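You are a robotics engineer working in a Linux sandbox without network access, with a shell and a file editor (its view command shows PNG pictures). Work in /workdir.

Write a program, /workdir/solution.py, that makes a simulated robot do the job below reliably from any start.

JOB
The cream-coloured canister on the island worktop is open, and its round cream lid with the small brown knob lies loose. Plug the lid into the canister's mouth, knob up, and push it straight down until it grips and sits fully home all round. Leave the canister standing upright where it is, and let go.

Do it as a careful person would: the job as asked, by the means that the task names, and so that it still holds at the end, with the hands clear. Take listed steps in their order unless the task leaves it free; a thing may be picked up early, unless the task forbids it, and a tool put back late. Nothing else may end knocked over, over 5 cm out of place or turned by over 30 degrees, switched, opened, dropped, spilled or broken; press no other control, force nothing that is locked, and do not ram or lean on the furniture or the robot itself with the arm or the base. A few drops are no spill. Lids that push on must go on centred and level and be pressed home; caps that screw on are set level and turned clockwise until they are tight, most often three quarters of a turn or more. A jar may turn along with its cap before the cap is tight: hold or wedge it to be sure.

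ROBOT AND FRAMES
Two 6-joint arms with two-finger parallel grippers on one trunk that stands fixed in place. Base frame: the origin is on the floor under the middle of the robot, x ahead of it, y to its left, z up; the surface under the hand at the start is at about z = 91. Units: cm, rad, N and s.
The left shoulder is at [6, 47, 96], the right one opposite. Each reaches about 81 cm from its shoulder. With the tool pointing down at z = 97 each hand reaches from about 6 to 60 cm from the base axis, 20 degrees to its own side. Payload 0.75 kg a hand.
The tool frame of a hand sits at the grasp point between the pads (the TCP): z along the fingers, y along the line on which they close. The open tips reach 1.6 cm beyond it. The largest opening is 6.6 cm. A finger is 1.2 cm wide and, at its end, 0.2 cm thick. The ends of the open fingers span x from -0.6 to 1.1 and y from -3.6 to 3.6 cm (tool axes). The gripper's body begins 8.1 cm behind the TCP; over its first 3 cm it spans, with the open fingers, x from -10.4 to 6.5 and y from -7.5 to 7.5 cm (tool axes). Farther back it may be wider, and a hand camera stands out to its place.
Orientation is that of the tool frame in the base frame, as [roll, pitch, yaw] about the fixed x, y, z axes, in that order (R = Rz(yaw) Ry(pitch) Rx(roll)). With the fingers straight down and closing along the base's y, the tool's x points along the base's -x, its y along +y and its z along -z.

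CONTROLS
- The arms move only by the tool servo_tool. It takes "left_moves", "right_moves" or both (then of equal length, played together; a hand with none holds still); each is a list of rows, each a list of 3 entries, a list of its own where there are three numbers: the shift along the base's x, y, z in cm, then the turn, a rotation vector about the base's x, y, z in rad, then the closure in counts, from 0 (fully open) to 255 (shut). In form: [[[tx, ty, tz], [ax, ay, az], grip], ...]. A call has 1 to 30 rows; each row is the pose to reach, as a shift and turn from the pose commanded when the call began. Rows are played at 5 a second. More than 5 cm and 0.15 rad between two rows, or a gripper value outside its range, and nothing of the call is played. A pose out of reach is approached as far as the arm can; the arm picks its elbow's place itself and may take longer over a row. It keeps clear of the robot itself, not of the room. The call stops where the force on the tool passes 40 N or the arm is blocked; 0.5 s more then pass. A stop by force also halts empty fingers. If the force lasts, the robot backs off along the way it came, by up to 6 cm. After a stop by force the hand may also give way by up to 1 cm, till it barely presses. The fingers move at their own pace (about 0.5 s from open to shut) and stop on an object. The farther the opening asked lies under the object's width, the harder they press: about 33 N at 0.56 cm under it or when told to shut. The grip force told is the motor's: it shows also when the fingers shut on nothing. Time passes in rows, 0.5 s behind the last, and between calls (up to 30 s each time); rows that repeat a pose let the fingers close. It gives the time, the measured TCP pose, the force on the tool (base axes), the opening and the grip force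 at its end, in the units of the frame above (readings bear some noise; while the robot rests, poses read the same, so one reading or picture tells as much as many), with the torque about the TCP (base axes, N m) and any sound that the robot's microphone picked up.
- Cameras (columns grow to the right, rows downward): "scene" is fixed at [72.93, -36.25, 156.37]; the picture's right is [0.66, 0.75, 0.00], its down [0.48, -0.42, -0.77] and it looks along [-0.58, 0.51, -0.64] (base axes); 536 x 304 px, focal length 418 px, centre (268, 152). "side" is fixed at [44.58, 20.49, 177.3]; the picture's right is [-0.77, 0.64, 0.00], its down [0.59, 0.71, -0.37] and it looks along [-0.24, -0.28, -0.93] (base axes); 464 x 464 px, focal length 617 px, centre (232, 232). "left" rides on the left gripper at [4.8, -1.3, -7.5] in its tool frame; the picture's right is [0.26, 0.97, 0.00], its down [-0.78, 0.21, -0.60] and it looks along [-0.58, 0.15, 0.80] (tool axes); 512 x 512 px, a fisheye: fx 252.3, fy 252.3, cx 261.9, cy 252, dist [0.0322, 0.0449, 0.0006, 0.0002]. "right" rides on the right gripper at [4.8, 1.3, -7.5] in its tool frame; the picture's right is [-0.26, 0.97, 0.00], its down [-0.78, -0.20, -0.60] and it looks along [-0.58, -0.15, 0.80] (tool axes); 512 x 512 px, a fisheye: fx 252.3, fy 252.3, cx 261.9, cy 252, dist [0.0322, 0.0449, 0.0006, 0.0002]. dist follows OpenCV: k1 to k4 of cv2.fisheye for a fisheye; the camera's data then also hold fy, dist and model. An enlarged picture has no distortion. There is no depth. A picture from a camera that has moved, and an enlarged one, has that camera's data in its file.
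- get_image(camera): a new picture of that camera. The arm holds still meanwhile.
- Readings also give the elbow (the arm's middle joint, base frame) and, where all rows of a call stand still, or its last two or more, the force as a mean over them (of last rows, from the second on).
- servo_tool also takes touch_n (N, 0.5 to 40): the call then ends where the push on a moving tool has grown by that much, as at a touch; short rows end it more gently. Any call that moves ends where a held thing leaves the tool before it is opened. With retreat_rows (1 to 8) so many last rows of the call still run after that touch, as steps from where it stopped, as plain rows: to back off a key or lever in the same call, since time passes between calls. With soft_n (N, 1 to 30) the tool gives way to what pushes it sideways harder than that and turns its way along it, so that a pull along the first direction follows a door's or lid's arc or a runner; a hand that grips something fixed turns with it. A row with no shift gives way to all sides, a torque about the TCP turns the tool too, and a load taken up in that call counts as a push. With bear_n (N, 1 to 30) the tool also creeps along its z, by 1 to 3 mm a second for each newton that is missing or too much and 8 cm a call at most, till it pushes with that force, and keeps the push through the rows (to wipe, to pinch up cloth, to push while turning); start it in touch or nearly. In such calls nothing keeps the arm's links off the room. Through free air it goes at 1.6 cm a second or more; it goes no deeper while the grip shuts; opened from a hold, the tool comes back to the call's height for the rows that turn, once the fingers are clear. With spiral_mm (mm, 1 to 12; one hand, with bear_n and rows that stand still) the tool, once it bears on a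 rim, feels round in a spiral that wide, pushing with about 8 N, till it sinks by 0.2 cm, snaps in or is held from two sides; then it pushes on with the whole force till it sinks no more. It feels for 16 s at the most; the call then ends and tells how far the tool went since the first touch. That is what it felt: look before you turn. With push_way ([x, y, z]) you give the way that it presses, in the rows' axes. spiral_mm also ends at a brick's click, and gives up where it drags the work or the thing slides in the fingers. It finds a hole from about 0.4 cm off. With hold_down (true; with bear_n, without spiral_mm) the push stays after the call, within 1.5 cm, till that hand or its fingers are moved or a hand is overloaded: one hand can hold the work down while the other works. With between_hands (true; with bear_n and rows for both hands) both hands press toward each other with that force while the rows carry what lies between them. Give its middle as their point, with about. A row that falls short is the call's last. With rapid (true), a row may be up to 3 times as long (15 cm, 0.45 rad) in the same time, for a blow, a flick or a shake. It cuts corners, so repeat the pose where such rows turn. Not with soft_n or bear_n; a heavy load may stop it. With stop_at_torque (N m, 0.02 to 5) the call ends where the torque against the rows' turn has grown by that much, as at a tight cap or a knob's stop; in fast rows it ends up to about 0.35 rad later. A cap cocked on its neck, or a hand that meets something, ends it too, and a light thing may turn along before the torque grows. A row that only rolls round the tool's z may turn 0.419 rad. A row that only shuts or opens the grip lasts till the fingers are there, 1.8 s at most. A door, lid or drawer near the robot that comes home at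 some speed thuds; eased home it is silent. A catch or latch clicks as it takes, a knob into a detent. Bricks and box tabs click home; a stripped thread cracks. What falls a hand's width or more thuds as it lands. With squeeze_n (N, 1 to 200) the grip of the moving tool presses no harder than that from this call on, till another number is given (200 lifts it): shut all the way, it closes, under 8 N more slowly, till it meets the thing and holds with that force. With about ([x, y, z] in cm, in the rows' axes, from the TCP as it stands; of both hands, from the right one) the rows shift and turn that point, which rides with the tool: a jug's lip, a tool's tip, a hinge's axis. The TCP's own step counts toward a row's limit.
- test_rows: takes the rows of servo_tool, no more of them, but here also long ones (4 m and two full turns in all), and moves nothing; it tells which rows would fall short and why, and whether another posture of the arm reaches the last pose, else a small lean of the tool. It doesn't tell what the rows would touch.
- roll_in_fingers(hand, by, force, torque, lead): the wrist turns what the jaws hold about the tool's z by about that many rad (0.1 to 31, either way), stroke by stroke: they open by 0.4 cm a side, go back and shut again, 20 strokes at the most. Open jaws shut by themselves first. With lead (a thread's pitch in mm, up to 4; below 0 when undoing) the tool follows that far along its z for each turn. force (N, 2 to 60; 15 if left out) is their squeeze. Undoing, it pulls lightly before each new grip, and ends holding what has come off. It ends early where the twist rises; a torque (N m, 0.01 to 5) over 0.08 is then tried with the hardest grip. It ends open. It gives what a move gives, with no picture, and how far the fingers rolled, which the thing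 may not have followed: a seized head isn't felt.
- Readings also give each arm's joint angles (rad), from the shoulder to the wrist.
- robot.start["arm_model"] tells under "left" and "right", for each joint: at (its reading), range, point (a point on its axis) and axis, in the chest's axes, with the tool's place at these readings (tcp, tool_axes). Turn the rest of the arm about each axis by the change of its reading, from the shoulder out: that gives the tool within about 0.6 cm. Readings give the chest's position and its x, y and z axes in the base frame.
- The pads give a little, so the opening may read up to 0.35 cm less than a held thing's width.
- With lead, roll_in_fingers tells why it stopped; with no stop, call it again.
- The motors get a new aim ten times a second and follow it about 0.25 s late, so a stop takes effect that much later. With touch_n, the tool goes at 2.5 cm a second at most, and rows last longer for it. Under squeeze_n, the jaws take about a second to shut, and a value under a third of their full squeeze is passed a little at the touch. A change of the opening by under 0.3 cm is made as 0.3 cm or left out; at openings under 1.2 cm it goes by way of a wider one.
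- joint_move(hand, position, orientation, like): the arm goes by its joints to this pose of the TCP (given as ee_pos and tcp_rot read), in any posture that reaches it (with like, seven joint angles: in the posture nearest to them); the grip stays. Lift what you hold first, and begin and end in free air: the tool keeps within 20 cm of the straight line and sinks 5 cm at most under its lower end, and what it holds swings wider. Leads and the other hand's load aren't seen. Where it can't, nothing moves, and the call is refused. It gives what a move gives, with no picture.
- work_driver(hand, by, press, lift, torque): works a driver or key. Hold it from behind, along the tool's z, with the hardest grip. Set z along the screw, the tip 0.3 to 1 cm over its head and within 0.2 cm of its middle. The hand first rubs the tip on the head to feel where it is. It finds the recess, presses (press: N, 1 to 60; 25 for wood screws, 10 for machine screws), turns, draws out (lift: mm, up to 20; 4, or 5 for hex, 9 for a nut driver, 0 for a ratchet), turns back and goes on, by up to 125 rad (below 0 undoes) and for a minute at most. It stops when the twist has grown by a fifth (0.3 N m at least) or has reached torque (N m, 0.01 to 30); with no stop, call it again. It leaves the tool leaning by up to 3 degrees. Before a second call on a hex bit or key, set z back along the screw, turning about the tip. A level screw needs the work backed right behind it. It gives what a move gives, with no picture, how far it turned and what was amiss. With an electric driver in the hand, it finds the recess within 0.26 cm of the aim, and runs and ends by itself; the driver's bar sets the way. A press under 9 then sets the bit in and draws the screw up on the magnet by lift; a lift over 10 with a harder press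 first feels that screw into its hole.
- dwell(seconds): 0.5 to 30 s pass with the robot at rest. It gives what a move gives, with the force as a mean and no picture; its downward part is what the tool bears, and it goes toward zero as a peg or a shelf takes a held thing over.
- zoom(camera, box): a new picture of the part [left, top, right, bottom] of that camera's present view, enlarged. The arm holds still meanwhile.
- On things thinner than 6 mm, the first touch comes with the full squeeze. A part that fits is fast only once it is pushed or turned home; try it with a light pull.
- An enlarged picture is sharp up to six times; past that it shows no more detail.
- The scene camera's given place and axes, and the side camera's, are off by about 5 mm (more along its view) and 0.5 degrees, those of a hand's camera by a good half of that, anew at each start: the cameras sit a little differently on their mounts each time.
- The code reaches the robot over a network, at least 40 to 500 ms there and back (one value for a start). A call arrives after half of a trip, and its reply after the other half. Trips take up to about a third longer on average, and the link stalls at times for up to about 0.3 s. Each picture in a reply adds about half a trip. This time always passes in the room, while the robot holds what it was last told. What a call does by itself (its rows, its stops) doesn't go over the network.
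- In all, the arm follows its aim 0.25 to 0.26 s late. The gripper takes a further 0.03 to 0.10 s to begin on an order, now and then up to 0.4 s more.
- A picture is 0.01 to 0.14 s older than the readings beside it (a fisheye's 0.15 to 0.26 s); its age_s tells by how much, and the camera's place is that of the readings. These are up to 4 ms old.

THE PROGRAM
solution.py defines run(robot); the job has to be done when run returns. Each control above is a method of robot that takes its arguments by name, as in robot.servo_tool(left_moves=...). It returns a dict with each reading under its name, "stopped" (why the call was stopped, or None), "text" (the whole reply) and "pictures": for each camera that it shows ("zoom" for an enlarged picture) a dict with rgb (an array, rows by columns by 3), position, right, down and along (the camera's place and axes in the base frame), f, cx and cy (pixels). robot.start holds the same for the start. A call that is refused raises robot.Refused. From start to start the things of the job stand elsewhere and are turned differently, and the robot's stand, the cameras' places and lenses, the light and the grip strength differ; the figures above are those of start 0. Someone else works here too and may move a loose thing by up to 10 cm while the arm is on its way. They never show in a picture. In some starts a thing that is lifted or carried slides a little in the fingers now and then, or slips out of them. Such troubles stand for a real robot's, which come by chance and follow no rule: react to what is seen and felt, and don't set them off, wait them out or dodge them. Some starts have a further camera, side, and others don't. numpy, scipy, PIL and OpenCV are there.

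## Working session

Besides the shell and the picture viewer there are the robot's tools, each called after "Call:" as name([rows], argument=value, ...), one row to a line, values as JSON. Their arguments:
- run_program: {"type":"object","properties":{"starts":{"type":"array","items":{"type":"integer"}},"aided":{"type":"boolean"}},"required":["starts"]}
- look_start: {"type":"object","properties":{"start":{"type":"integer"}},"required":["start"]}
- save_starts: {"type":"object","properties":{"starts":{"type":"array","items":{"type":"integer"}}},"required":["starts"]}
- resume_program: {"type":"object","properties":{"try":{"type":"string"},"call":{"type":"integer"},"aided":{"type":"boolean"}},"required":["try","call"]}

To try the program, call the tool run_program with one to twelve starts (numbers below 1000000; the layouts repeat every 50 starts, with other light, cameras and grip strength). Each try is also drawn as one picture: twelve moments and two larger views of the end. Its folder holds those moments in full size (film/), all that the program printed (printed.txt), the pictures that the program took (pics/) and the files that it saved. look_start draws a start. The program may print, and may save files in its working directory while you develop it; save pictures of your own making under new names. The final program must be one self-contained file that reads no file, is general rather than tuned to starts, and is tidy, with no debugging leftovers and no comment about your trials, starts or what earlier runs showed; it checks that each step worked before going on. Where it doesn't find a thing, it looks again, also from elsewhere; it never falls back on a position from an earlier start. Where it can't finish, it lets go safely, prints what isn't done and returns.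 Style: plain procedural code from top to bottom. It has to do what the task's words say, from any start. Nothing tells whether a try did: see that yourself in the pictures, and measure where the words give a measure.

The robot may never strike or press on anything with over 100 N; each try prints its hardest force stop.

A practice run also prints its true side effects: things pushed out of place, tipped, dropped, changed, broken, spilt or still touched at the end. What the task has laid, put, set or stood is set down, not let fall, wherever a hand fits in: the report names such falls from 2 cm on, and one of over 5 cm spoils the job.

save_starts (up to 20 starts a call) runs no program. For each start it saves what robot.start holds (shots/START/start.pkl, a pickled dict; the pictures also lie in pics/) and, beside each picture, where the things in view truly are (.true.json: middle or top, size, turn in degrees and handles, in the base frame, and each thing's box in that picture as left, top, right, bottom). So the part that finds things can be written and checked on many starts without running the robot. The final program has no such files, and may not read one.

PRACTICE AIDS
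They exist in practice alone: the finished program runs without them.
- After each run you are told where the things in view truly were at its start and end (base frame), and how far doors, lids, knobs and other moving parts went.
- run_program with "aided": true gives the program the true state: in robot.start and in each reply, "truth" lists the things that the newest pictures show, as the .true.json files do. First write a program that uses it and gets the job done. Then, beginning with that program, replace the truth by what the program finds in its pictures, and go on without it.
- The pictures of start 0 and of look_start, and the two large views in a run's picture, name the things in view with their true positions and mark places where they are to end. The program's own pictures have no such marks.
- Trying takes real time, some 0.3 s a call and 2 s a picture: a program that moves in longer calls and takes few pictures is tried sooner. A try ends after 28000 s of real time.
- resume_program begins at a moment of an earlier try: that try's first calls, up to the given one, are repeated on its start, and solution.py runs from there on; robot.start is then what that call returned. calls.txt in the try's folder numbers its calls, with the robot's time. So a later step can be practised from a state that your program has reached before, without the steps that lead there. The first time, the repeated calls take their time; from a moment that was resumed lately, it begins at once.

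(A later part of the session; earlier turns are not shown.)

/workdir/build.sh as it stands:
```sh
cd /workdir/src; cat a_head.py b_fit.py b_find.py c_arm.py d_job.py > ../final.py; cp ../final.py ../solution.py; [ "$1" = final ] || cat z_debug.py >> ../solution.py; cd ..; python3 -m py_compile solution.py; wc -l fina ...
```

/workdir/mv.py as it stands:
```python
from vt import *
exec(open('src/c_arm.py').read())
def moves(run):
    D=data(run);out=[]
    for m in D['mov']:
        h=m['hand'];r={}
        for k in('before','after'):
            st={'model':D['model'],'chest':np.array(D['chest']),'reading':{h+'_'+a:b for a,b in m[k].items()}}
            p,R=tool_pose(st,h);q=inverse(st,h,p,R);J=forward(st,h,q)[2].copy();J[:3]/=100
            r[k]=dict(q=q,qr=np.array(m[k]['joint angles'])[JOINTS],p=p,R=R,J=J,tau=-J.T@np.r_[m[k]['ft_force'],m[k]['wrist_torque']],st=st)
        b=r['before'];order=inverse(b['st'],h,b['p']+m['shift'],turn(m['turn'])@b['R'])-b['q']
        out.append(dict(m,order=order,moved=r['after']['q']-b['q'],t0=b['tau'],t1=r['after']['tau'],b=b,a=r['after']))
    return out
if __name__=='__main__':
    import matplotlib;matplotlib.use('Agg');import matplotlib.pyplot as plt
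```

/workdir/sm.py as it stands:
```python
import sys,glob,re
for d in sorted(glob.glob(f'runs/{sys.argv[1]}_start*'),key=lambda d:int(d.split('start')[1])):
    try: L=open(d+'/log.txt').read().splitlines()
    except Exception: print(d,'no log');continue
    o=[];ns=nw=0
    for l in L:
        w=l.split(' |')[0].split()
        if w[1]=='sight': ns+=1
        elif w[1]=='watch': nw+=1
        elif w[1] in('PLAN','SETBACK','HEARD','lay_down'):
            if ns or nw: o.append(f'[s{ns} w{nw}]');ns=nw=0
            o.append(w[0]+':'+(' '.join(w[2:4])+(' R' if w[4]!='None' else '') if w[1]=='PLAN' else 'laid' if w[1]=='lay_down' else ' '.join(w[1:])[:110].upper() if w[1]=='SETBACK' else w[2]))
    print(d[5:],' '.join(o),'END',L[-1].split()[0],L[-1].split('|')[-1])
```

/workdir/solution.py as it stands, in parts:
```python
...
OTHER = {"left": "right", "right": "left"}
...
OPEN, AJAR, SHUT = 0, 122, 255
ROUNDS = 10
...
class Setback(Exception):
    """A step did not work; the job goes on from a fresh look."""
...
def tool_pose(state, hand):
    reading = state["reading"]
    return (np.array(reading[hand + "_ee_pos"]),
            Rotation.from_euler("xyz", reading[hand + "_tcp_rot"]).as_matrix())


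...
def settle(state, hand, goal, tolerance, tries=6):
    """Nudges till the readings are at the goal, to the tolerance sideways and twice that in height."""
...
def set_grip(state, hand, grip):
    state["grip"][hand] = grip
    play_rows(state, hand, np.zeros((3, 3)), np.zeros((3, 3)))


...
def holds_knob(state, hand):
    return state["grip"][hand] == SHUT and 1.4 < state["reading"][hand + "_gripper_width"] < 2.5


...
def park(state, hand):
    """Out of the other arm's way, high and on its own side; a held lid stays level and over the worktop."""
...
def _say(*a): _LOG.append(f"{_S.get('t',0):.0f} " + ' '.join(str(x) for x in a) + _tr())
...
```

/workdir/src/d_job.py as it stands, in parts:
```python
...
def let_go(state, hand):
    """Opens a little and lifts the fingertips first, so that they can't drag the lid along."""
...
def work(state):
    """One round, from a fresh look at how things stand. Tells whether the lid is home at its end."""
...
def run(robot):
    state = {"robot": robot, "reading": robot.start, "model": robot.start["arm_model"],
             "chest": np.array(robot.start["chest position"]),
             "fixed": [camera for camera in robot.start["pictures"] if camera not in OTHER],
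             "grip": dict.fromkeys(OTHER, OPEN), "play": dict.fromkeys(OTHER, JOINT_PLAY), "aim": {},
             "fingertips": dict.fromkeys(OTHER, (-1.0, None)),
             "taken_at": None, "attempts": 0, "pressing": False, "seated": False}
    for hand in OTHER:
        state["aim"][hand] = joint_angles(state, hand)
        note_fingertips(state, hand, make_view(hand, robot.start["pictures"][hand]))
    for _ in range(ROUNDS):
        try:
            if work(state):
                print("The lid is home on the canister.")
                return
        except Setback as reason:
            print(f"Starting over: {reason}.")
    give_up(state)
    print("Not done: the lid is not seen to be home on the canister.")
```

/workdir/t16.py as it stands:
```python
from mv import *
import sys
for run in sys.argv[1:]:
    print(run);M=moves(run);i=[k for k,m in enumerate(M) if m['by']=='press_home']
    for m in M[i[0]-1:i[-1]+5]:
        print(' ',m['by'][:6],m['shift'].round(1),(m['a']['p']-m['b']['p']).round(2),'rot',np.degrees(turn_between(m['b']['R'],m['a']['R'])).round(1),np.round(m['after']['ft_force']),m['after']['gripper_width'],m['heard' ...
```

Call:
run_program(starts=[235,236,237,238,239,240,241,242,245,246,247,248], aided=true)

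```text
start 235: the program ran to its end; ended at 112 s after 116 calls; force stops 0; side effects: none; picture: runs/017_start235/film.png
truly, at the start (base frame, cm): canister middle [44.8, -25.5, 97.7], turned -17.0 degrees; wooden tray middle [49.8, 74.5, 94.1], turned -90.0 degrees
truly, at the end (base frame, cm): canister middle [44.8, -25.5, 97.7], turned -17.0 degrees; lid middle [44.8, -25.5, 105.3], turned 158.0 degrees; candied orange slice middle [76.0, -15.3, 96.3], turned -53.0 degrees; candied orange slice middle [75.0, -11.1, 97.1], turned 80.0 degrees; candied orange slice middle [76.2, -10.5, 96.4], turned 18.0 degrees; candied orange slice middle [80.0, -19.4, 96.1], turned -92.0 degrees
truly, parts that move: kitchen scale tare button slides from 0 (shut) to 2 (open) mm: -0 at the start, -0 to -0 on the way, -0 at the end
The lid is home on the canister.

start 236: the program ran to its end; ended at 140 s after 177 calls; force stops 0; side effects: none; picture: runs/017_start236/film.png
truly, at the start (base frame, cm): canister middle [49.2, -24.0, 97.7], turned -100.0 degrees; lid middle [50.0, 12.0, 93.2], turned 180.0 degrees; wooden tray middle [49.8, 79.5, 94.1], turned -90.0 degrees
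truly, at the end (base frame, cm): canister middle [49.2, -24.0, 97.7], turned -99.0 degrees; lid middle [49.2, -24.0, 105.3], turned 143.0 degrees; candied orange slice middle [76.0, -10.3, 96.3], turned -53.0 degrees; candied orange slice middle [75.0, -6.1, 97.1], turned 80.0 degrees; candied orange slice middle [80.0, -14.4, 96.1], turned -92.0 degrees; candied orange slice middle [76.2, -5.5, 96.4], turned 18.0 degrees; candied orange slice middle [80.0, -8.5, 95.6], turned -118.0 degrees; candied orange slice middle [84.8, -15.5, 96.2], turned -161.0 degrees
truly, parts that move: kitchen scale tare button slides from 0 (shut) to 2 (open) mm: -0 at the start, -0 to -0 on the way, -0 at the end
The lid is home on the canister.

start 237: the program ran to its end; ended at 134 s after 173 calls; force stops 0; side effects: none; picture: runs/017_start237/film.png
truly, at the start (base frame, cm): canister middle [56.7, -12.9, 97.7], turned 90.0 degrees; lid middle [45.0, 17.0, 93.2], turned 180.0 degrees
truly, at the end (base frame, cm): canister middle [56.8, -12.8, 97.7], turned 90.0 degrees; lid middle [56.8, -12.8, 105.3], turned 147.0 degrees; candied orange slice middle [71.0, -5.3, 96.3], turned -53.0 degrees; candied orange slice middle [70.0, -1.1, 97.1], turned 80.0 degrees; candied orange slice middle [75.0, -9.4, 96.1], turned -92.0 degrees; candied orange slice middle [71.2, -0.5, 96.4], turned 18.0 degrees; candied orange slice middle [75.0, -3.5, 95.6], turned -118.0 degrees; candied orange slice middle [79.8, -10.5, 96.2], turned -161.0 degrees; candied orange slice middle [78.5, -5.6, 95.6], turned -26.0 degrees; white plate middle [78.1, -3.7, 96.4], turned 180.0 degrees; candied orange slice middle [76.9, 0.2, 95.6], turned 175.0 degrees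; candied orange slice middle [82.8, -2.6, 95.6], turned 41.0 degrees; candied orange slice middle [81.8, 2.4, 96.3], turned 110.0 degrees
truly, parts that move: kitchen scale tare button slides from 0 (shut) to 2 (open) mm: -0 at the start, -0 to -0 on the way, -0 at the end
The lid is home on the canister.

start 238: the program ran to its end; ended at 153 s after 184 calls; force stops 0; side effects: none; picture: runs/017_start238/film.png
truly, at the start (base frame, cm): canister middle [61.9, -18.3, 97.7], turned 94.0 degrees; lid middle [55.0, 12.0, 93.2], turned 180.0 degrees
truly, at the end (base frame, cm): canister middle [61.9, -18.3, 97.7], turned 94.0 degrees; lid middle [61.9, -18.3, 105.3], turned 147.0 degrees; candied orange slice middle [81.0, -10.3, 96.3], turned -53.0 degrees; candied orange slice middle [80.0, -6.1, 97.1], turned 80.0 degrees; candied orange slice middle [81.2, -5.5, 96.4], turned 18.0 degrees; candied orange slice middle [85.0, -14.4, 96.1], turned -92.0 degrees; candied orange slice middle [85.0, -8.5, 95.6], turned -118.0 degrees; candied orange slice middle [89.8, -15.5, 96.2], turned -161.0 degrees; candied orange slice middle [88.5, -10.6, 95.6], turned -26.0 degrees; white plate middle [88.1, -8.7, 96.4], turned 180.0 degrees; candied orange slice middle [86.9, -4.8, 95.6], turned 175.0 degrees; candied orange slice middle [92.8, -7.6, 95.6], turned 41.0 degrees; candied orange slice middle [91.8, -2.6, 96.3], turned 110.0 degrees
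The lid is home on the canister.

start 239: the program ran to its end; ended at 136 s after 109 calls; force stops 0; side effects: none; picture: runs/017_start239/film.png
truly, at the start (base frame, cm): canister middle [48.9, -11.5, 97.7], turned 140.0 degrees; lid middle [45.0, 12.0, 93.2], turned 180.0 degrees; candied orange slice middle [70.0, -6.1, 97.1], turned 80.0 degrees
truly, at the end (base frame, cm): canister middle [48.9, -11.5, 97.7], turned 141.0 degrees; lid middle [48.9, -11.5, 105.3], turned 178.0 degrees; candied orange slice middle [70.0, -6.1, 97.1], turned 80.0 degrees; candied orange slice middle [71.0, -10.3, 96.3], turned -53.0 degrees; candied orange slice middle [71.2, -5.5, 96.4], turned 18.0 degrees; candied orange slice middle [75.0, -14.4, 96.1], turned -92.0 degrees; candied orange slice middle [75.0, -8.5, 95.6], turned -118.0 degrees; candied orange slice middle [76.9, -4.8, 95.6], turned 175.0 degrees; white plate middle [78.1, -8.7, 96.4], turned 180.0 degrees; candied orange slice middle [78.5, -10.6, 95.6], turned -26.0 degrees; candied orange slice middle [79.8, -15.5, 96.2], turned -161.0 degrees; candied orange slice middle [82.8, -7.6, 95.6], turned 41.0 degrees; candied orange slice middle [81.8, -2.6, 96.3], turned 110.0 degrees
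truly, parts that move: kitchen scale tare button slides from 0 (shut) to 2 (open) mm: -0 at the start, -0 to -0 on the way, -0 at the end
The lid is home on the canister.

start 240: the program ran to its end; ended at 103 s after 111 calls; force stops 0; side effects: none; picture: runs/017_start240/film.png
truly, at the start (base frame, cm): canister middle [61.9, -14.8, 97.7], turned 8.0 degrees; wooden tray middle [49.8, 74.5, 94.1], turned -90.0 degrees
truly, at the end (base frame, cm): canister middle [61.8, -14.8, 97.7], turned 8.0 degrees; lid middle [61.8, -14.8, 105.3], turned 158.0 degrees; candied orange slice middle [75.0, -11.1, 97.1], turned 80.0 degrees; candied orange slice middle [76.0, -15.3, 96.3], turned -53.0 degrees; candied orange slice middle [76.2, -10.5, 96.4], turned 18.0 degrees; candied orange slice middle [80.0, -19.4, 96.1], turned -92.0 degrees; candied orange slice middle [80.0, -13.4, 95.6], turned -118.0 degrees; candied orange slice middle [81.9, -9.8, 95.6], turned 175.0 degrees; white plate middle [83.1, -13.7, 96.4], turned 180.0 degrees; candied orange slice middle [83.5, -15.6, 95.6], turned -26.0 degrees; candied orange slice middle [84.8, -20.4, 96.2], turned -161.0 degrees; candied orange slice middle [86.8, -7.5, 96.3], turned 110.0 degrees; candied orange slice middle [87.8, -12.6, 95.6], turned 41.0 degrees
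truly, parts that move: kitchen scale tare button slides from 0 (shut) to 2 (open) mm: -0 at the start, -0 to -0 on the way, -0 at the end
The lid is home on the canister.

start 241: the program ran to its end; ended at 119 s after 131 calls; force stops 0; side effects: none; picture: runs/017_start241/film.png
truly, at the start (base frame, cm): canister middle [61.9, -15.5, 97.7], turned -32.0 degrees; lid middle [50.0, 12.0, 93.2], turned 180.0 degrees; wooden tray middle [49.8, 79.5, 94.1], turned -90.0 degrees
truly, at the end (base frame, cm): canister middle [61.9, -15.5, 97.7], turned -32.0 degrees; lid middle [61.9, -15.5, 105.3], turned 155.0 degrees; candied orange slice middle [76.0, -10.3, 96.3], turned -53.0 degrees; candied orange slice middle [75.0, -6.1, 97.1], turned 80.0 degrees; candied orange slice middle [76.2, -5.5, 96.4], turned 18.0 degrees; candied orange slice middle [80.0, -14.4, 96.1], turned -92.0 degrees; candied orange slice middle [80.0, -8.4, 95.6], turned -118.0 degrees; candied orange slice middle [83.5, -10.6, 95.6], turned -26.0 degrees; white plate middle [83.1, -8.7, 96.4], turned 180.0 degrees; candied orange slice middle [84.8, -15.4, 96.2], turned -161.0 degrees; candied orange slice middle [81.9, -4.8, 95.6], turned 175.0 degrees; candied orange slice middle [87.8, -7.6, 95.6], turned 41.0 degrees; candied orange slice middle [86.8, -2.5, 96.3], turned 110.0 degrees
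truly, parts that move: kitchen scale tare button slides from 0 (shut) to 2 (open) mm: -0 at the start, -0 to -0 on the way, -0 at the end
The lid is home on the canister.

start 242: the program ran to its end; ended at 140 s after 159 calls; force stops 0; side effects: none; picture: runs/017_start242/film.png
truly, at the start (base frame, cm): canister middle [44.4, -11.0, 97.7], turned 32.0 degrees; lid middle [45.0, 7.0, 93.2], turned 180.0 degrees
truly, at the end (base frame, cm): canister middle [44.4, -11.0, 97.7], turned 32.0 degrees; lid middle [44.4, -11.0, 105.3], turned 172.0 degrees; candied orange slice middle [70.0, -11.1, 97.1], turned 80.0 degrees; candied orange slice middle [71.0, -15.3, 96.3], turned -53.0 degrees; candied orange slice middle [71.2, -10.5, 96.4], turned 18.0 degrees; candied orange slice middle [75.0, -13.5, 95.6], turned -118.0 degrees; candied orange slice middle [75.0, -19.4, 96.1], turned -92.0 degrees; candied orange slice middle [76.9, -9.8, 95.6], turned 175.0 degrees; white plate middle [78.1, -13.7, 96.4], turned 180.0 degrees; candied orange slice middle [78.5, -15.6, 95.6], turned -26.0 degrees; candied orange slice middle [79.8, -20.5, 96.2], turned -161.0 degrees; candied orange slice middle [81.8, -7.6, 96.3], turned 110.0 degrees
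truly, parts that move: kitchen scale tare button slides from 0 (shut) to 2 (open) mm: -0 at the start, -0 to -0 on the way, -0 at the end
The lid is home on the canister.

start 245: the program ran to its end; ended at 179 s after 168 calls; force stops 0; side effects: none; picture: runs/017_start245/film.png
truly, at the start (base frame, cm): canister middle [57.5, -17.1, 97.7], turned 91.0 degrees; lid middle [50.0, 12.0, 93.2], turned 180.0 degrees
truly, at the end (base frame, cm): canister middle [57.6, -17.1, 97.7], turned 91.0 degrees; lid middle [57.6, -17.1, 105.3], turned 151.0 degrees; candied orange slice middle [76.0, -10.3, 96.3], turned -53.0 degrees; candied orange slice middle [75.0, -6.1, 97.1], turned 80.0 degrees; candied orange slice middle [76.2, -5.5, 96.4], turned 18.0 degrees; candied orange slice middle [80.0, -14.4, 96.1], turned -92.0 degrees; candied orange slice middle [80.0, -8.5, 95.6], turned -118.0 degrees; candied orange slice middle [83.5, -10.6, 95.6], turned -26.0 degrees; white plate middle [83.1, -8.7, 96.4], turned 180.0 degrees; candied orange slice middle [84.8, -15.5, 96.2], turned -161.0 degrees; candied orange slice middle [81.9, -4.8, 95.6], turned 175.0 degrees; candied orange slice middle [87.8, -7.6, 95.6], turned 41.0 degrees; candied orange slice middle [86.8, -2.6, 96.3], turned 110.0 degrees
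The lid is home on the canister.

start 246: the program ran to its end; ended at 169 s after 170 calls; force stops 0; side effects: none; picture: runs/017_start246/film.png
truly, at the start (base frame, cm): canister middle [55.7, -10.1, 97.7], turned 172.0 degrees; lid middle [50.0, 17.0, 93.2], turned 180.0 degrees; pinch bowl middle [55.0, -85.8, 93.1], turned -180.0 degrees
truly, at the end (base frame, cm): canister middle [55.8, -10.1, 97.7], turned 172.0 degrees; lid middle [55.8, -10.1, 105.3], turned 151.0 degrees; candied orange slice middle [76.0, -5.3, 96.3], turned -53.0 degrees; candied orange slice middle [75.0, -1.1, 97.1], turned 80.0 degrees; candied orange slice middle [76.2, -0.5, 96.4], turned 18.0 degrees; candied orange slice middle [80.0, -9.4, 96.1], turned -92.0 degrees; candied orange slice middle [80.0, -3.4, 95.6], turned -118.0 degrees; white plate middle [83.1, -3.7, 96.4], turned 180.0 degrees; candied orange slice middle [83.5, -5.6, 95.6], turned -26.0 degrees; candied orange slice middle [84.8, -10.4, 96.2], turned -161.0 degrees; candied orange slice middle [81.9, 0.2, 95.6], turned 175.0 degrees; candied orange slice middle [87.8, -2.6, 95.6], turned 41.0 degrees; candied orange slice middle [86.8, 2.5, 96.3], turned 110.0 degrees
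The lid is home on the canister.

start 247: the program ran to its end; ended at 86 s after 100 calls; force stops 0; side effects: none; picture: runs/017_start247/film.png
truly, at the start (base frame, cm): canister middle [43.6, -23.6, 97.7], turned 136.0 degrees; wooden tray middle [49.8, 74.5, 94.1], turned -90.0 degrees; lid middle [50.0, 7.0, 93.2], turned 180.0 degrees
truly, at the end (base frame, cm): canister middle [43.6, -23.6, 97.7], turned 136.0 degrees; lid middle [43.6, -23.6, 105.3], turned 161.0 degrees; candied orange slice middle [76.0, -15.3, 96.3], turned -53.0 degrees; candied orange slice middle [75.0, -11.1, 97.1], turned 80.0 degrees; candied orange slice middle [76.2, -10.5, 96.4], turned 18.0 degrees
truly, parts that move: kitchen scale tare button slides from 0 (shut) to 2 (open) mm: -0 at the start, -0 to -0 on the way, -0 at the end
The lid is home on the canister.

start 248: the program ran to its end; ended at 165 s after 149 calls; force stops 0; side effects: none; picture: runs/017_start248/film.png
truly, at the start (base frame, cm): canister middle [40.2, -19.1, 97.7], turned 126.0 degrees; wooden tray middle [49.8, 74.5, 94.1], turned -90.0 degrees
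truly, at the end (base frame, cm): canister middle [40.2, -19.1, 97.7], turned 127.0 degrees; lid middle [40.2, -19.1, 105.3], turned -154.0 degrees; candied orange slice middle [75.0, -11.1, 97.1], turned 80.0 degrees; candied orange slice middle [76.0, -15.3, 96.3], turned -53.0 degrees
truly, parts that move: kitchen scale tare button slides from 0 (shut) to 2 (open) mm: -0 at the start, -0 to -0 on the way, -0 at the end
Starting over: a move was stopped: stopped in row 8 (right hand): the held thing left the tool; the commanded pose is now the measured one.
The lid is home on the canister.
```

```bash
cd /workdir && python3 sm.py 017; grep -h "set_grip" runs/017_*/log.txt | awk '{print $0}' | grep -v "w 6\.\| w 3\." | cut -c1-150; python3 t16.py 017 | head -80
```

```text
017_start235 6:right 52 [s5 w10] 102:snap END 111  L[44.8, -25.5, 105.3]/0 C[44.8, -25.5]/0
017_start236 5:left 40 R [s4 w0] 51:laid 60:right 40 [s4 w9] 131:snap END 140  L[49.2, -24.0, 105.3]/0 C[49.2, -24.0]/0
017_start237 4:left 40 R [s5 w0] 50:laid 58:right 52 [s6 w7] 124:snap END 134  L[56.8, -12.8, 105.3]/0 C[56.8, -12.8]/0
017_start238 5:left 40 R [s4 w0] 50:laid 60:right 52 [s4 w10] 142:snap END 152  L[61.9, -18.3, 105.3]/0 C[61.9, -18.3]/0
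017_start239 7:right 52 [s5 w7] 122:snap END 134  L[48.9, -11.5, 105.3]/0 C[48.9, -11.5]/0
017_start240 5:right 52 [s4 w9] 93:snap END 102  L[61.8, -14.8, 105.3]/0 C[61.8, -14.8]/0
017_start241 5:right 58 [s7 w12] 110:snap END 118  L[61.9, -15.5, 105.3]/0 C[61.9, -15.5]/0
017_start242 5:left 40 R [s4 w0] 57:laid 67:right 40 [s4 w6] 130:snap END 139  L[44.4, -11.0, 105.3]/0 C[44.4, -11.0]/0
017_start245 6:left 40 R [s5 w0] 63:laid 74:right 46 [s4 w7] 168:snap END 178  L[57.6, -17.1, 105.3]/0 C[57.6, -17.1]/0
017_start246 6:left 40 R [s4 w0] 59:laid 69:right 52 [s5 w7] 158:snap END 168  L[55.8, -10.1, 105.3]/0 C[55.8, -10.1]/0
017_start247 5:right 52 [s4 w6] 76:snap END 85  L[43.6, -23.6, 105.3]/0 C[43.6, -23.6]/0
017_start248 7:right 52 [s4 w0] 42:SETBACK A MOVE WAS STOPPED: STOPPED IN ROW 8 (RIGHT HAND): THE HELD THING LEFT THE TOOL; THE COMMANDED POSE IS 57:right 46 [s5 w7] 153:snap END 163  L[40.2, -19.1, 105.3]/0 C[40.2, -19.1]/0
38 set_grip right [49.88, 6.58, 95.29] F [15.1, 18.8, 0.5] w 1.98  | L[49.9, 7.1, 93.2]/0 C[44.8, -25.5]/0
29 set_grip left [50.14, 12.49, 95.75] F [-13.3, 10.2, 0.7] w 1.98  | L[50.0, 12.0, 93.2]/0 C[49.2, -24.0]/0
82 set_grip right [43.29, 3.99, 95.59] F [-11.4, -15.7, 0.4] w 2.01  | L[42.9, 4.6, 93.2]/0 C[49.2, -24.0]/0
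32 set_grip left [45.2, 17.45, 95.18] F [-6.3, 4.6, -0.1] w 1.95  | L[45.0, 17.0, 93.2]/0 C[56.7, -12.9]/0
87 set_grip right [40.96, 10.51, 95.79] F [11.5, 19.3, 0.4] w 1.98  | L[41.2, 11.0, 93.2]/0 C[56.7, -12.9]/0
31 set_grip left [54.9, 11.89, 96.2] F [-2.0, 0.2, 3.6] w 1.98  | L[55.2, 11.9, 93.3]/1 C[61.9, -18.3]/0
84 set_grip right [46.85, 8.03, 95.49] F [-11.2, -16.4, -0.5] w 2.01  | L[47.8, 7.4, 93.2]/0 C[61.9, -18.3]/0
51 set_grip right [45.35, 10.87, 95.38] F [9.4, 20.0, -0.2] w 1.98  | L[45.0, 12.0, 93.2]/0 C[48.9, -11.5]/0
32 set_grip right [50.23, 6.22, 95.49] F [-9.1, -9.6, 1.5] w 1.95  | L[50.0, 7.0, 93.2]/0 C[61.9, -14.8]/0
44 set_grip right [50.71, 10.62, 95.65] F [-7.7, -9.6, 2.0] w 1.95  | L[50.2, 11.9, 93.2]/0 C[61.9, -15.5]/0
36 set_grip left [45.36, 7.88, 95.09] F [-8.6, 9.0, 0.6] w 2.0  | L[45.1, 7.0, 93.2]/0 C[44.4, -11.0]/0
91 set_grip right [36.84, 5.92, 95.41] F [-4.1, -5.8, 3.2] w 2.0  | L[36.6, 6.2, 93.2]/0 C[44.4, -11.0]/0
42 set_grip left [49.79, 12.53, 95.92] F [9.5, -7.7, -0.6] w 1.96  | L[50.0, 12.0, 93.2]/0 C[57.5, -17.1]/0
105 set_grip right [46.78, 3.03, 94.87] F [-7.2, -7.3, 1.3] w 1.96  | L[46.7, 3.7, 93.2]/0 C[57.5, -17.1]/0
37 set_grip left [49.57, 17.17, 95.85] F [12.2, -8.6, 0.6] w 1.96  | L[50.0, 17.0, 93.2]/0 C[55.7, -10.1]/0
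106 set_grip right [45.73, 8.56, 95.47] F [13.6, 18.0, 0.5] w 1.99  | L[45.6, 9.2, 93.2]/0 C[55.7, -10.1]/0
32 set_grip right [49.98, 6.68, 94.51] F [-6.8, -6.9, 2.3] w 1.99  | L[50.1, 6.9, 93.2]/0 C[43.6, -23.6]/0
39 set_grip right [48.53, 8.56, 96.45] F [-14.0, -22.3, -0.5] w 1.95  | L[50.1, 6.9, 93.2]/0 C[40.2, -19.1]/0
93 set_grip right [45.07, 4.12, 96.85] F [0.8, 3.0, 0.6] w 2.0  | L[46.1, 2.4, 93.3]/0 C[40.2, -19.1]/0
017Traceback (most recent call last):
  File "/workdir/t16.py", line 4, in <module>
    print(run);M=moves(run);i=[k for k,m in enumerate(M) if m['by']=='press_home']
                 ~~~~~^^^^^
  File "/workdir/mv.py", line 4, in moves
    D=data(run);out=[]
  File "/workdir/vt.py", line 5, in data
    def data(run): return pickle.load(open(f'runs/{run}/data.pkl','rb'))
                                      ~~~~^^^^^^^^^^^^^^^^^^^^^^^^^^^^^
FileNotFoundError: [Errno 2] No such file or directory: 'runs/017/data.pkl'
```

```bash
cd /workdir && cut -c1-170 runs/017_start248/log.txt
```

```text
2 rise left [30.07, 47.0, 115.8] F [0.0, 2.1, 0.1] w 6.6  C[40.2, -19.1]/0
2 rise right [31.35, -27.78, 115.22] F [3.2, 3.2, 5.3] w 6.6  C[40.2, -19.1]/0
3 spot_lid ['scene', 'side'] [50.2  7.  94.9] 90/98/0/0 96/99/0/0 C[40.2, -19.1]/0
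7  fit_can [ 39.4 -19.  104.5] [ 40.74 -18.79 104.5 ] [('scene', 1), ('side', 1)] C[40.2, -19.1]/0
7 PLAN right 52 None 262 C[40.2, -19.1]/0
7 rise left [30.07, 46.98, 115.8] F [-0.8, 1.8, -0.4] w 6.6  C[40.2, -19.1]/0
7 rise right [31.34, -27.78, 115.2] F [2.0, 1.5, 2.1] w 6.6  C[40.2, -19.1]/0
17 spot_lid ['scene', 'side'] [50.2  7.  94.9] 90/98/0/0 96/99/0/0 | L[50.0, 7.0, 93.2]/0 C[40.2, -19.1]/0
17  fit_can [ 39.4 -19.  104.5] [ 40.68 -18.79 104.5 ] [('scene', 1), ('side', 1)] | L[50.0, 7.0, 93.2]/0 C[40.2, -19.1]/0
24 approach right [46.05, 4.21, 101.68] F [2.3, 5.1, 7.5] w 6.6  | L[50.0, 7.0, 93.2]/0 C[40.2, -19.1]/0
25  sight [ 2.7   4.32 -5.18] 91/97/0/0 fing 0.82 | L[50.0, 7.0, 93.2]/0 C[40.2, -19.1]/0
29  sight [ 1.81  1.33 -2.54] 85/91/0/0 fing 0.82 | L[50.0, 7.0, 93.2]/0 C[40.2, -19.1]/0
33  sight [ 0.4   0.51 -0.9 ] 84/89/0/0 fing 0.82 | L[50.0, 7.0, 93.2]/0 C[40.2, -19.1]/0
36  sight [-0.07  0.03 -0.11] 88/81/0/0 fing 0.82 | L[50.0, 7.0, 93.2]/0 C[40.2, -19.1]/0
39 set_grip right [48.53, 8.56, 96.45] F [-14.0, -22.3, -0.5] w 1.95  | L[50.1, 6.9, 93.2]/0 C[40.2, -19.1]/0
42 SETBACK a move was stopped: stopped in row 8 (right hand): the held thing left the tool; the commanded pose is now the measured one ['g', 'rise', 'travel', 'play_rows'
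44 rise left [30.05, 47.01, 115.77] F [-0.3, 0.0, -0.3] w 6.6  | L[46.1, 2.5, 93.2]/0 C[40.2, -19.1]/0
45 set_grip right [44.79, 3.68, 110.06] F [-4.1, -5.5, -3.8] w 3.4  | L[46.1, 2.5, 93.2]/0 C[40.2, -19.1]/0
50 set_grip right [44.84, 3.72, 111.01] F [6.0, 11.4, -0.3] w 6.6  | L[46.1, 2.5, 93.2]/0 C[40.2, -19.1]/0
51 let_go right [40.59, 0.96, 118.13] F [11.3, 17.8, 8.4] w 6.6  | L[46.1, 2.5, 93.2]/0 C[40.2, -19.1]/0
51 rise right [40.59, 0.96, 118.13] F [11.3, 17.8, 8.4] w 6.6  | L[46.1, 2.5, 93.2]/0 C[40.2, -19.1]/0
53 spot_lid ['scene', 'side'] [46.3  2.6 94.9] 90/98/0/0 96/99/0/0 | L[46.1, 2.5, 93.2]/0 C[40.2, -19.1]/0
57  fit_can [ 39.4 -19.  104.5] [ 40.72 -18.8  104.5 ] [('scene', 1), ('side', 1)] | L[46.1, 2.5, 93.2]/0 C[40.2, -19.1]/0
57 PLAN right 46 None 239 | L[46.1, 2.5, 93.2]/0 C[40.2, -19.1]/0
57 rise left [30.05, 47.01, 115.77] F [0.6, 0.3, -0.9] w 6.6  | L[46.1, 2.5, 93.2]/0 C[40.2, -19.1]/0
57 rise right [40.49, 0.9, 118.17] F [8.0, 13.8, 4.7] w 6.6  | L[46.1, 2.5, 93.2]/0 C[40.2, -19.1]/0
64 spot_lid ['scene', 'side'] [46.3  2.6 94.9] 90/98/0/0 96/99/0/0 | L[46.1, 2.5, 93.2]/0 C[40.2, -19.1]/0
64  fit_can [ 39.4 -19.  104.5] [ 40.73 -18.8  104.5 ] [('scene', 1), ('side', 1)] | L[46.1, 2.5, 93.2]/0 C[40.2, -19.1]/0
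71 approach right [41.65, 0.74, 101.43] F [1.5, 4.5, 7.4] w 6.6  | L[46.1, 2.5, 93.2]/0 C[40.2, -19.1]/0
72  sight [ 3.73  3.46 -4.42] 91/96/0/0 fing 0.82 | L[46.1, 2.5, 93.2]/0 C[40.2, -19.1]/0
77  sight [ 1.81  0.66 -3.19] 88/94/0/0 fing 0.83 | L[46.1, 2.5, 93.2]/0 C[40.2, -19.1]/0
80  sight [ 0.36  0.32 -1.2 ] 99/88/0/0 fing 0.83 | L[46.1, 2.5, 93.2]/0 C[40.2, -19.1]/0
86  sight [-0.26 -0.01 -0.23] 98/87/0/0 fing 0.84 | L[46.1, 2.5, 93.2]/0 C[40.2, -19.1]/0
90  sight [-0.1   0.12 -0.05] 98/86/0/0 fing 0.85 | L[46.1, 2.5, 93.2]/0 C[40.2, -19.1]/0
93 set_grip right [45.07, 4.12, 96.85] F [0.8, 3.0, 0.6] w 2.0  | L[46.1, 2.4, 93.3]/0 C[40.2, -19.1]/0
97 rise right [41.32, -0.8, 112.43] F [11.7, 18.5, 6.5] w 2.0  | L[41.9, -1.9, 108.9]/0 C[40.2, -19.1]/0
98  fit_can [ 39.4 -19.  104.5] [ 40.75 -18.83 104.5 ] [('scene', 1), ('side', 1)] | L[41.8, -1.9, 108.9]/0 C[40.2, -19.1]/0
104 rise left [30.05, 47.02, 115.78] F [0.9, -0.9, 1.0] w 6.6  | L[41.1, -32.1, 111.6]/6 C[40.2, -19.1]/0
112  fit_can [ 40.7 -18.8 104.5] [ 40.8  -18.87 104.5 ] [('left', 1), ('scene', 1), ('side', 1)] | L[40.9, -32.1, 111.5]/6 C[40.2, -19.1]/0
121 carry_over right [40.51, -19.21, 112.36] F [-9.5, -9.5, -9.6] w 2.0  | L[40.8, -19.6, 109.8]/3 C[40.2, -19.1]/0
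122  watch gap 3.16 off 0.76 lean 3.3 err [-0.04 -0.03  0.05] 36/92/98/95 76/84/95/96 69/83/97/99 | L[40.9, -19.5, 109.8]/3 C[40.2, -19.1]/0
127  watch gap 3.08 off 0.13 lean 1.3 err [ 0.11 -0.01  0.28] 36/76/98/92 70/85/99/99 62/83/97/99 | L[40.1, -19.0, 109.5]/0 C[40.2, -19.1]/0
132  watch gap 1.76 off 0.09 lean 0.5 err [0.02 0.03 0.16] 37/77/96/95 66/83/99/99 74/83/97/99 | L[40.2, -19.2, 108.3]/2 C[40.2, -19.1]/0
136  watch gap 0.82 off 0.08 lean 0.5 err [ 0.07 -0.06  0.12] 42/78/99/89 67/77/65/99 67/77/0/99 | L[40.1, -19.1, 107.4]/2 C[40.2, -19.1]/0
141  watch gap 0.19 off 0.05 lean 0.6 err [0.06 0.01 0.19] 42/80/0/92 71/56/0/99 81/60/0/99 | L[40.2, -19.1, 106.7]/2 C[40.2, -19.1]/0
145  watch gap -0.24 off 0.02 lean 0.6 err [0.02 0.01 0.16] 42/78/0/91 73/56/0/99 80/60/0/99 | L[40.2, -19.1, 106.3]/2 C[40.2, -19.1]/0
149  watch gap -0.68 off 0.02 lean 1.5 err [0.   0.04 0.12] 25/77/0/94 75/58/0/99 75/61/0/99 | L[40.2, -19.1, 105.9]/2 C[40.2, -19.1]/0
153 HEARD snap  ft | L[40.3, -19.0, 105.3]/1 C[40.3, -19.0]/1
156 set_grip right [39.81, -18.29, 107.77] F [2.2, 3.6, 8.7] w 3.4 snap | L[40.2, -19.1, 105.3]/0 C[40.2, -19.1]/0
160 set_grip right [39.78, -18.36, 108.23] F [-2.2, -2.8, -7.3] w 6.6 snap | L[40.2, -19.1, 105.3]/0 C[40.2, -19.1]/0
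162 let_go right [36.15, -20.88, 114.86] F [1.0, -1.5, -10.9] w 6.6 snap | L[40.2, -19.1, 105.3]/0 C[40.2, -19.1]/0
162 press_home right [36.15, -20.88, 114.86] F [1.0, -1.5, -10.9] w 6.6 snap | L[40.2, -19.1, 105.3]/0 C[40.2, -19.1]/0
163  watch gap -1.32 off 0.02 lean 0.2 err [ 0.   -0.02  0.08] 94/80/0/93 88/73/0/99 96/73/0/99 | L[40.2, -19.1, 105.3]/0 C[40.2, -19.1]/0
```

```bash
cd /workdir && python3 - <<'E'
import re
p='src/d_job.py'; s=open(p).read()
s=s.replace('''            if work(state):
                print("The lid is home on the canister.")
''','''            if work(state):
                for hand in OTHER:
                    park(state, hand)
                print("The lid is home on the canister.")
''')
open(p,'w').write(s)
E
cat > src/z_inject.py <<'E'


_CASES = {(44.8, -25.5): 'A', (61.9, -14.8): 'B', (61.9, -15.5): 'C', (43.6, -23.6): 'D', (48.9, -11.5): 'E', (40.2, -19.1): 'F',
          (49.2, -24.0): 'G', (56.7, -12.9): 'H', (44.4, -11.0): 'I', (61.9, -18.3): 'J', (57.5, -17.1): 'K', (55.7, -10.1): 'L'}
_I = {'case': None, 'n': {}}
def _once(tag, times=1):
    _I['n'][tag] = _I['n'].get(tag, 0) + 1
    if _I['n'][tag] <= times: _say('INJECT', _I['case'], tag)
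    return _I['n'][tag] <= times
def _held(state): return any(holds_knob(state, h) for h in OTHER)
_find = find
def find(state, spot, name):
    c = _I['case']
    if (c == 'H' and name == 'lid' and _once('blind')) or (c == 'I' and name != 'lid' and _held(state) and _once('blind')):
        return _find(state, lambda st, v: spot(st, v) if v[0]['camera'] in OTHER else None, name)
    out = _find(state, spot, name)
    if c in 'AB' and name == 'lid' and _once('lid'):
        out['place'] = out['place'] + ([0, 8, 0] if c == 'A' else [-4, 0, 0])
    if c == 'C' and name != 'lid' and _held(state) and _once('can'):
        out['place'] = out['place'] + [-6, -5, 0]
    if c == 'G' and name != 'lid' and _held(state) and _once('aside'):
        state['attempts'] = 5
    return out
_cu = check_unmoved
def check_unmoved(state, spot, thing, name):
    if _I['case'] in 'AB' and name == 'lid' and _once('skip'): return
    _cu(state, spot, thing, name)
_sco = set_cameras_on
def set_cameras_on(state, hand, can, lid=None):
    views, can = _sco(state, hand, can, lid)
    if _I['case'] == 'D' and _once('can2'): can = dict(can, place=can['place'] + [4, 3, 0])
    return views, can
_lor = lower_onto_rim
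def lower_onto_rim(state, hand, views, can):
    c = _I['case']
    if c == 'J' and _once('fail', 99): raise Setback('injected')
    if c in 'EFL' and _once('drop'):
        p, a = tool_pose(state, hand)
        settle(state, hand, (p + {'E': [0, 0, 0], 'F': [0, 3.5, 0], 'L': [1.5, 0, -1]}[c], a), 0.2, 3)
        set_grip(state, hand, OPEN); state['grip'][hand] = SHUT; set_grip(state, hand, OPEN)
        raise Setback('injected drop')
    can = _lor(state, hand, views, can)
    if c == 'K' and _once('loose'):
        let_go(state, hand); raise Setback('injected loose')
    return can
_run2 = run
def run(robot):
    global ROUNDS
    c = [t for t in robot.start['truth'] if t['name'] == 'canister'][0]['centre']
    _I['case'] = _CASES[min(_CASES, key=lambda k: np.hypot(k[0] - c[0], k[1] - c[1]))]
    if _I['case'] == 'J': ROUNDS = 3
    _run2(robot)
E
sh build.sh; cat src/z_inject.py >> solution.py; python3 -m py_compile solution.py
```

```text
1133 final.py
```

Call:
run_program(starts=[235,236,237,238,239,240,241,242,245,246,247,248], aided=true)

```text
start 235: the program ran to its end; ended at 228 s after 226 calls; force stops 0; side effects: none; picture: runs/018_start235/film.png
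truly, at the start (base frame, cm): canister middle [44.8, -25.5, 97.7], turned -17.0 degrees; wooden tray middle [49.8, 74.5, 94.1], turned -90.0 degrees
truly, at the end (base frame, cm): canister middle [44.8, -25.5, 97.7], turned -17.0 degrees; lid middle [44.8, -25.5, 105.3], turned 161.0 degrees; kitchen scale tare button middle [68.9, 44.0, 92.9], slid to -0.0 (shut 0.0, open 0.2); wooden tray middle [49.8, 74.5, 94.1], turned -90.0 degrees
truly, parts that move: kitchen scale tare button slides from 0 (shut) to 2 (open) mm: -0 at the start, -0 to -0 on the way, -0 at the end
Starting over: the hand's camera does not show the lid.
Starting over: a move was stopped: stopped in row 8 (right hand): the held thing left the tool; the commanded pose is now the measured one.
Starting over: a move was stopped: stopped in row 6 (right hand): the held thing left the tool; the commanded pose is now the measured one.
The lid is home on the canister.

start 236: the program ran to its end; ended at 297 s after 383 calls; force stops 0; side effects: none; picture: runs/018_start236/film.png
truly, at the start (base frame, cm): canister middle [49.2, -24.0, 97.7], turned -100.0 degrees; lid middle [50.0, 12.0, 93.2], turned 180.0 degrees; wooden tray middle [49.8, 79.5, 94.1], turned -90.0 degrees
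truly, at the end (base frame, cm): canister middle [49.2, -24.1, 97.7], turned -99.0 degrees; lid middle [49.2, -24.1, 105.3], turned 149.0 degrees; kitchen scale tare button middle [68.9, 49.0, 92.9], slid to -0.0 (shut 0.0, open 0.2)
truly, parts that move: kitchen scale tare button slides from 0 (shut) to 2 (open) mm: -0 at the start, -0 to -0 on the way, -0 at the end
Starting over: a move was stopped: stopped in row 6 (left hand): the held thing left the tool; the commanded pose is now the measured one.
Starting over: a move was stopped: stopped in row 4 (left hand): the held thing left the tool; the commanded pose is now the measured one.
The lid is home on the canister.

start 237: the program ran to its end; ended at 137 s after 169 calls; force stops 0; side effects: none; picture: runs/018_start237/film.png
truly, at the start (base frame, cm): canister middle [56.7, -12.9, 97.7], turned 90.0 degrees; lid middle [45.0, 17.0, 93.2], turned 180.0 degrees
truly, at the end (base frame, cm): canister middle [56.7, -12.9, 97.7], turned 90.0 degrees; lid middle [56.7, -12.9, 105.3], turned 148.0 degrees; kitchen scale tare button middle [63.9, 54.0, 92.9], slid to -0.0 (shut 0.0, open 0.2)
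truly, parts that move: kitchen scale tare button slides from 0 (shut) to 2 (open) mm: -0 at the start, -0 to -0 on the way, -0 at the end
The lid is home on the canister.

start 238: the program ran to its end; ended at 151 s after 166 calls; force stops 0; side effects: none; picture: runs/018_start238/film.png
truly, at the start (base frame, cm): canister middle [61.9, -18.3, 97.7], turned 94.0 degrees; lid middle [55.0, 12.0, 93.2], turned 180.0 degrees
truly, at the end (base frame, cm): canister middle [61.9, -18.3, 97.7], turned 94.0 degrees; lid middle [48.7, 6.5, 93.2], turned 171.0 degrees; candied orange slice middle [80.0, -6.1, 97.1], turned 80.0 degrees; candied orange slice middle [81.2, -5.5, 96.4], turned 18.0 degrees; candied orange slice middle [81.0, -10.3, 96.3], turned -53.0 degrees; candied orange slice middle [85.0, -8.5, 95.6], turned -118.0 degrees; candied orange slice middle [86.9, -4.8, 95.6], turned 175.0 degrees; candied orange slice middle [85.0, -14.4, 96.1], turned -92.0 degrees; white plate middle [88.1, -8.7, 96.4], turned 180.0 degrees
Starting over: injected.
Starting over: injected.
Not done: the lid is not seen to be home on the canister.

start 239: the program ran to its end; ended at 252 s after 187 calls; force stops 0; side effects: none; picture: runs/018_start239/film.png
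truly, at the start (base frame, cm): canister middle [48.9, -11.5, 97.7], turned 140.0 degrees; lid middle [45.0, 12.0, 93.2], turned 180.0 degrees; candied orange slice middle [70.0, -6.1, 97.1], turned 80.0 degrees
truly, at the end (base frame, cm): canister middle [49.1, -12.0, 97.7], turned 143.0 degrees; lid middle [49.1, -12.0, 105.3], turned 180.0 degrees; kitchen scale tare button middle [63.9, 49.0, 92.9], slid to -0.0 (shut 0.0, open 0.2)
truly, parts that move: kitchen scale tare button slides from 0 (shut) to 2 (open) mm: -0 at the start, -0 to -0 on the way, -0 at the end
Starting over: injected drop.
The lid is home on the canister.

start 240: the program ran to its end; ended at 121 s after 137 calls; force stops 0; side effects: none; picture: runs/018_start240/film.png
truly, at the start (base frame, cm): canister middle [61.9, -14.8, 97.7], turned 8.0 degrees; wooden tray middle [49.8, 74.5, 94.1], turned -90.0 degrees
truly, at the end (base frame, cm): canister middle [61.9, -14.8, 97.7], turned 8.0 degrees; lid middle [61.9, -14.8, 105.3], turned 158.0 degrees; kitchen scale tare button middle [68.9, 44.0, 92.9], slid to -0.0 (shut 0.0, open 0.2); wooden tray middle [49.8, 74.5, 94.1], turned -90.0 degrees
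truly, parts that move: kitchen scale tare button slides from 0 (shut) to 2 (open) mm: -0 at the start, -0 to -0 on the way, -0 at the end
Starting over: the lid has been moved.
The lid is home on the canister.

start 241: the program ran to its end; ended at 116 s after 125 calls; force stops 0; side effects: none; picture: runs/018_start241/film.png
truly, at the start (base frame, cm): canister middle [61.9, -15.5, 97.7], turned -32.0 degrees; lid middle [50.0, 12.0, 93.2], turned 180.0 degrees; wooden tray middle [49.8, 79.5, 94.1], turned -90.0 degrees
truly, at the end (base frame, cm): canister middle [61.9, -15.4, 97.7], turned -32.0 degrees; lid middle [61.9, -15.4, 105.3], turned 155.0 degrees; kitchen scale tare button middle [68.9, 49.0, 92.9], slid to -0.0 (shut 0.0, open 0.2)
truly, parts that move: kitchen scale tare button slides from 0 (shut) to 2 (open) mm: -0 at the start, -0 to -0 on the way, -0 at the end
Starting over: the canister is not where it was.
The lid is home on the canister.

start 242: the program ran to its end; ended at 165 s after 161 calls; force stops 0; side effects: none; picture: runs/018_start242/film.png
truly, at the start (base frame, cm): canister middle [44.4, -11.0, 97.7], turned 32.0 degrees; lid middle [45.0, 7.0, 93.2], turned 180.0 degrees
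truly, at the end (base frame, cm): canister middle [44.4, -11.0, 97.7], turned 33.0 degrees; lid middle [44.4, -11.0, 105.3], turned 172.0 degrees; kitchen scale tare button middle [63.9, 44.0, 92.9], slid to -0.0 (shut 0.0, open 0.2); wooden tray middle [44.8, 74.5, 94.1], turned -90.0 degrees
truly, parts that move: kitchen scale tare button slides from 0 (shut) to 2 (open) mm: -0 at the start, -0 to -0 on the way, -0 at the end
The lid is home on the canister.

start 245: the program ran to its end; ended at 250 s after 245 calls; force stops 0; side effects: none; picture: runs/018_start245/film.png
truly, at the start (base frame, cm): canister middle [57.5, -17.1, 97.7], turned 91.0 degrees; lid middle [50.0, 12.0, 93.2], turned 180.0 degrees
truly, at the end (base frame, cm): canister middle [57.5, -17.0, 97.7], turned 91.0 degrees; lid middle [57.5, -17.0, 105.3], turned 151.0 degrees
Starting over: injected loose.
The lid is home on the canister.

start 246: the program ran to its end; ended at 822 s after 670 calls; force stops 0; side effects: none; picture: runs/018_start246/film.png
truly, at the start (base frame, cm): canister middle [55.7, -10.1, 97.7], turned 172.0 degrees; lid middle [50.0, 17.0, 93.2], turned 180.0 degrees; pinch bowl middle [55.0, -85.8, 93.1], turned -180.0 degrees
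truly, at the end (base frame, cm): canister middle [55.7, -10.1, 97.7], turned 172.0 degrees; lid middle [69.2, -26.5, 93.3], turned -119.0 degrees
Starting over: injected drop.
Starting over: the lid is not to be seen.
Starting over: the lid is not to be seen.
Starting over: the lid is not to be seen.
Starting over: the lid is not to be seen.
Starting over: the lid is not to be seen.
Starting over: the lid is not to be seen.
Starting over: the lid is not to be seen.
Starting over: the lid is not to be seen.
Not done: the lid is not seen to be home on the canister.

start 247: the program ran to its end; ended at 129 s after 146 calls; force stops 0; side effects: none; picture: runs/018_start247/film.png
truly, at the start (base frame, cm): canister middle [43.6, -23.6, 97.7], turned 136.0 degrees; wooden tray middle [49.8, 74.5, 94.1], turned -90.0 degrees; lid middle [50.0, 7.0, 93.2], turned 180.0 degrees
truly, at the end (base frame, cm): canister middle [43.6, -23.5, 97.7], turned 135.0 degrees; lid middle [43.6, -23.5, 105.3], turned 160.0 degrees; kitchen scale tare button middle [68.9, 44.0, 92.9], slid to -0.0 (shut 0.0, open 0.2); wooden tray middle [49.8, 74.5, 94.1], turned -90.0 degrees
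truly, parts that move: kitchen scale tare button slides from 0 (shut) to 2 (open) mm: -0 at the start, -0 to -0 on the way, -0 at the end
Starting over: the lid and the canister are not where they should be.
The lid is home on the canister.

start 248: the program ran to its end; ended at 1100 s after 749 calls; force stops 0; side effects: none; picture: runs/018_start248/film.png
truly, at the start (base frame, cm): canister middle [40.2, -19.1, 97.7], turned 126.0 degrees; wooden tray middle [49.8, 74.5, 94.1], turned -90.0 degrees
truly, at the end (base frame, cm): canister middle [40.2, -19.1, 97.7], turned 126.0 degrees; lid middle [47.6, -1.9, 93.2], turned -177.0 degrees
truly, parts that move: kitchen scale tare button slides from 0 (shut) to 2 (open) mm: -0 at the start, -0 to -0 on the way, -0 at the end
Starting over: injected drop.
Starting over: the lid is not to be seen.
Starting over: the lid is not to be seen.
Starting over: the lid is not to be seen.
Starting over: the lid is not to be seen.
Starting over: the lid is not to be seen.
Starting over: the lid is not to be seen.
Starting over: the lid is not to be seen.
Starting over: the lid is not to be seen.
Starting over: the lid is not to be seen.
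Not done: the lid is not seen to be home on the canister.
```

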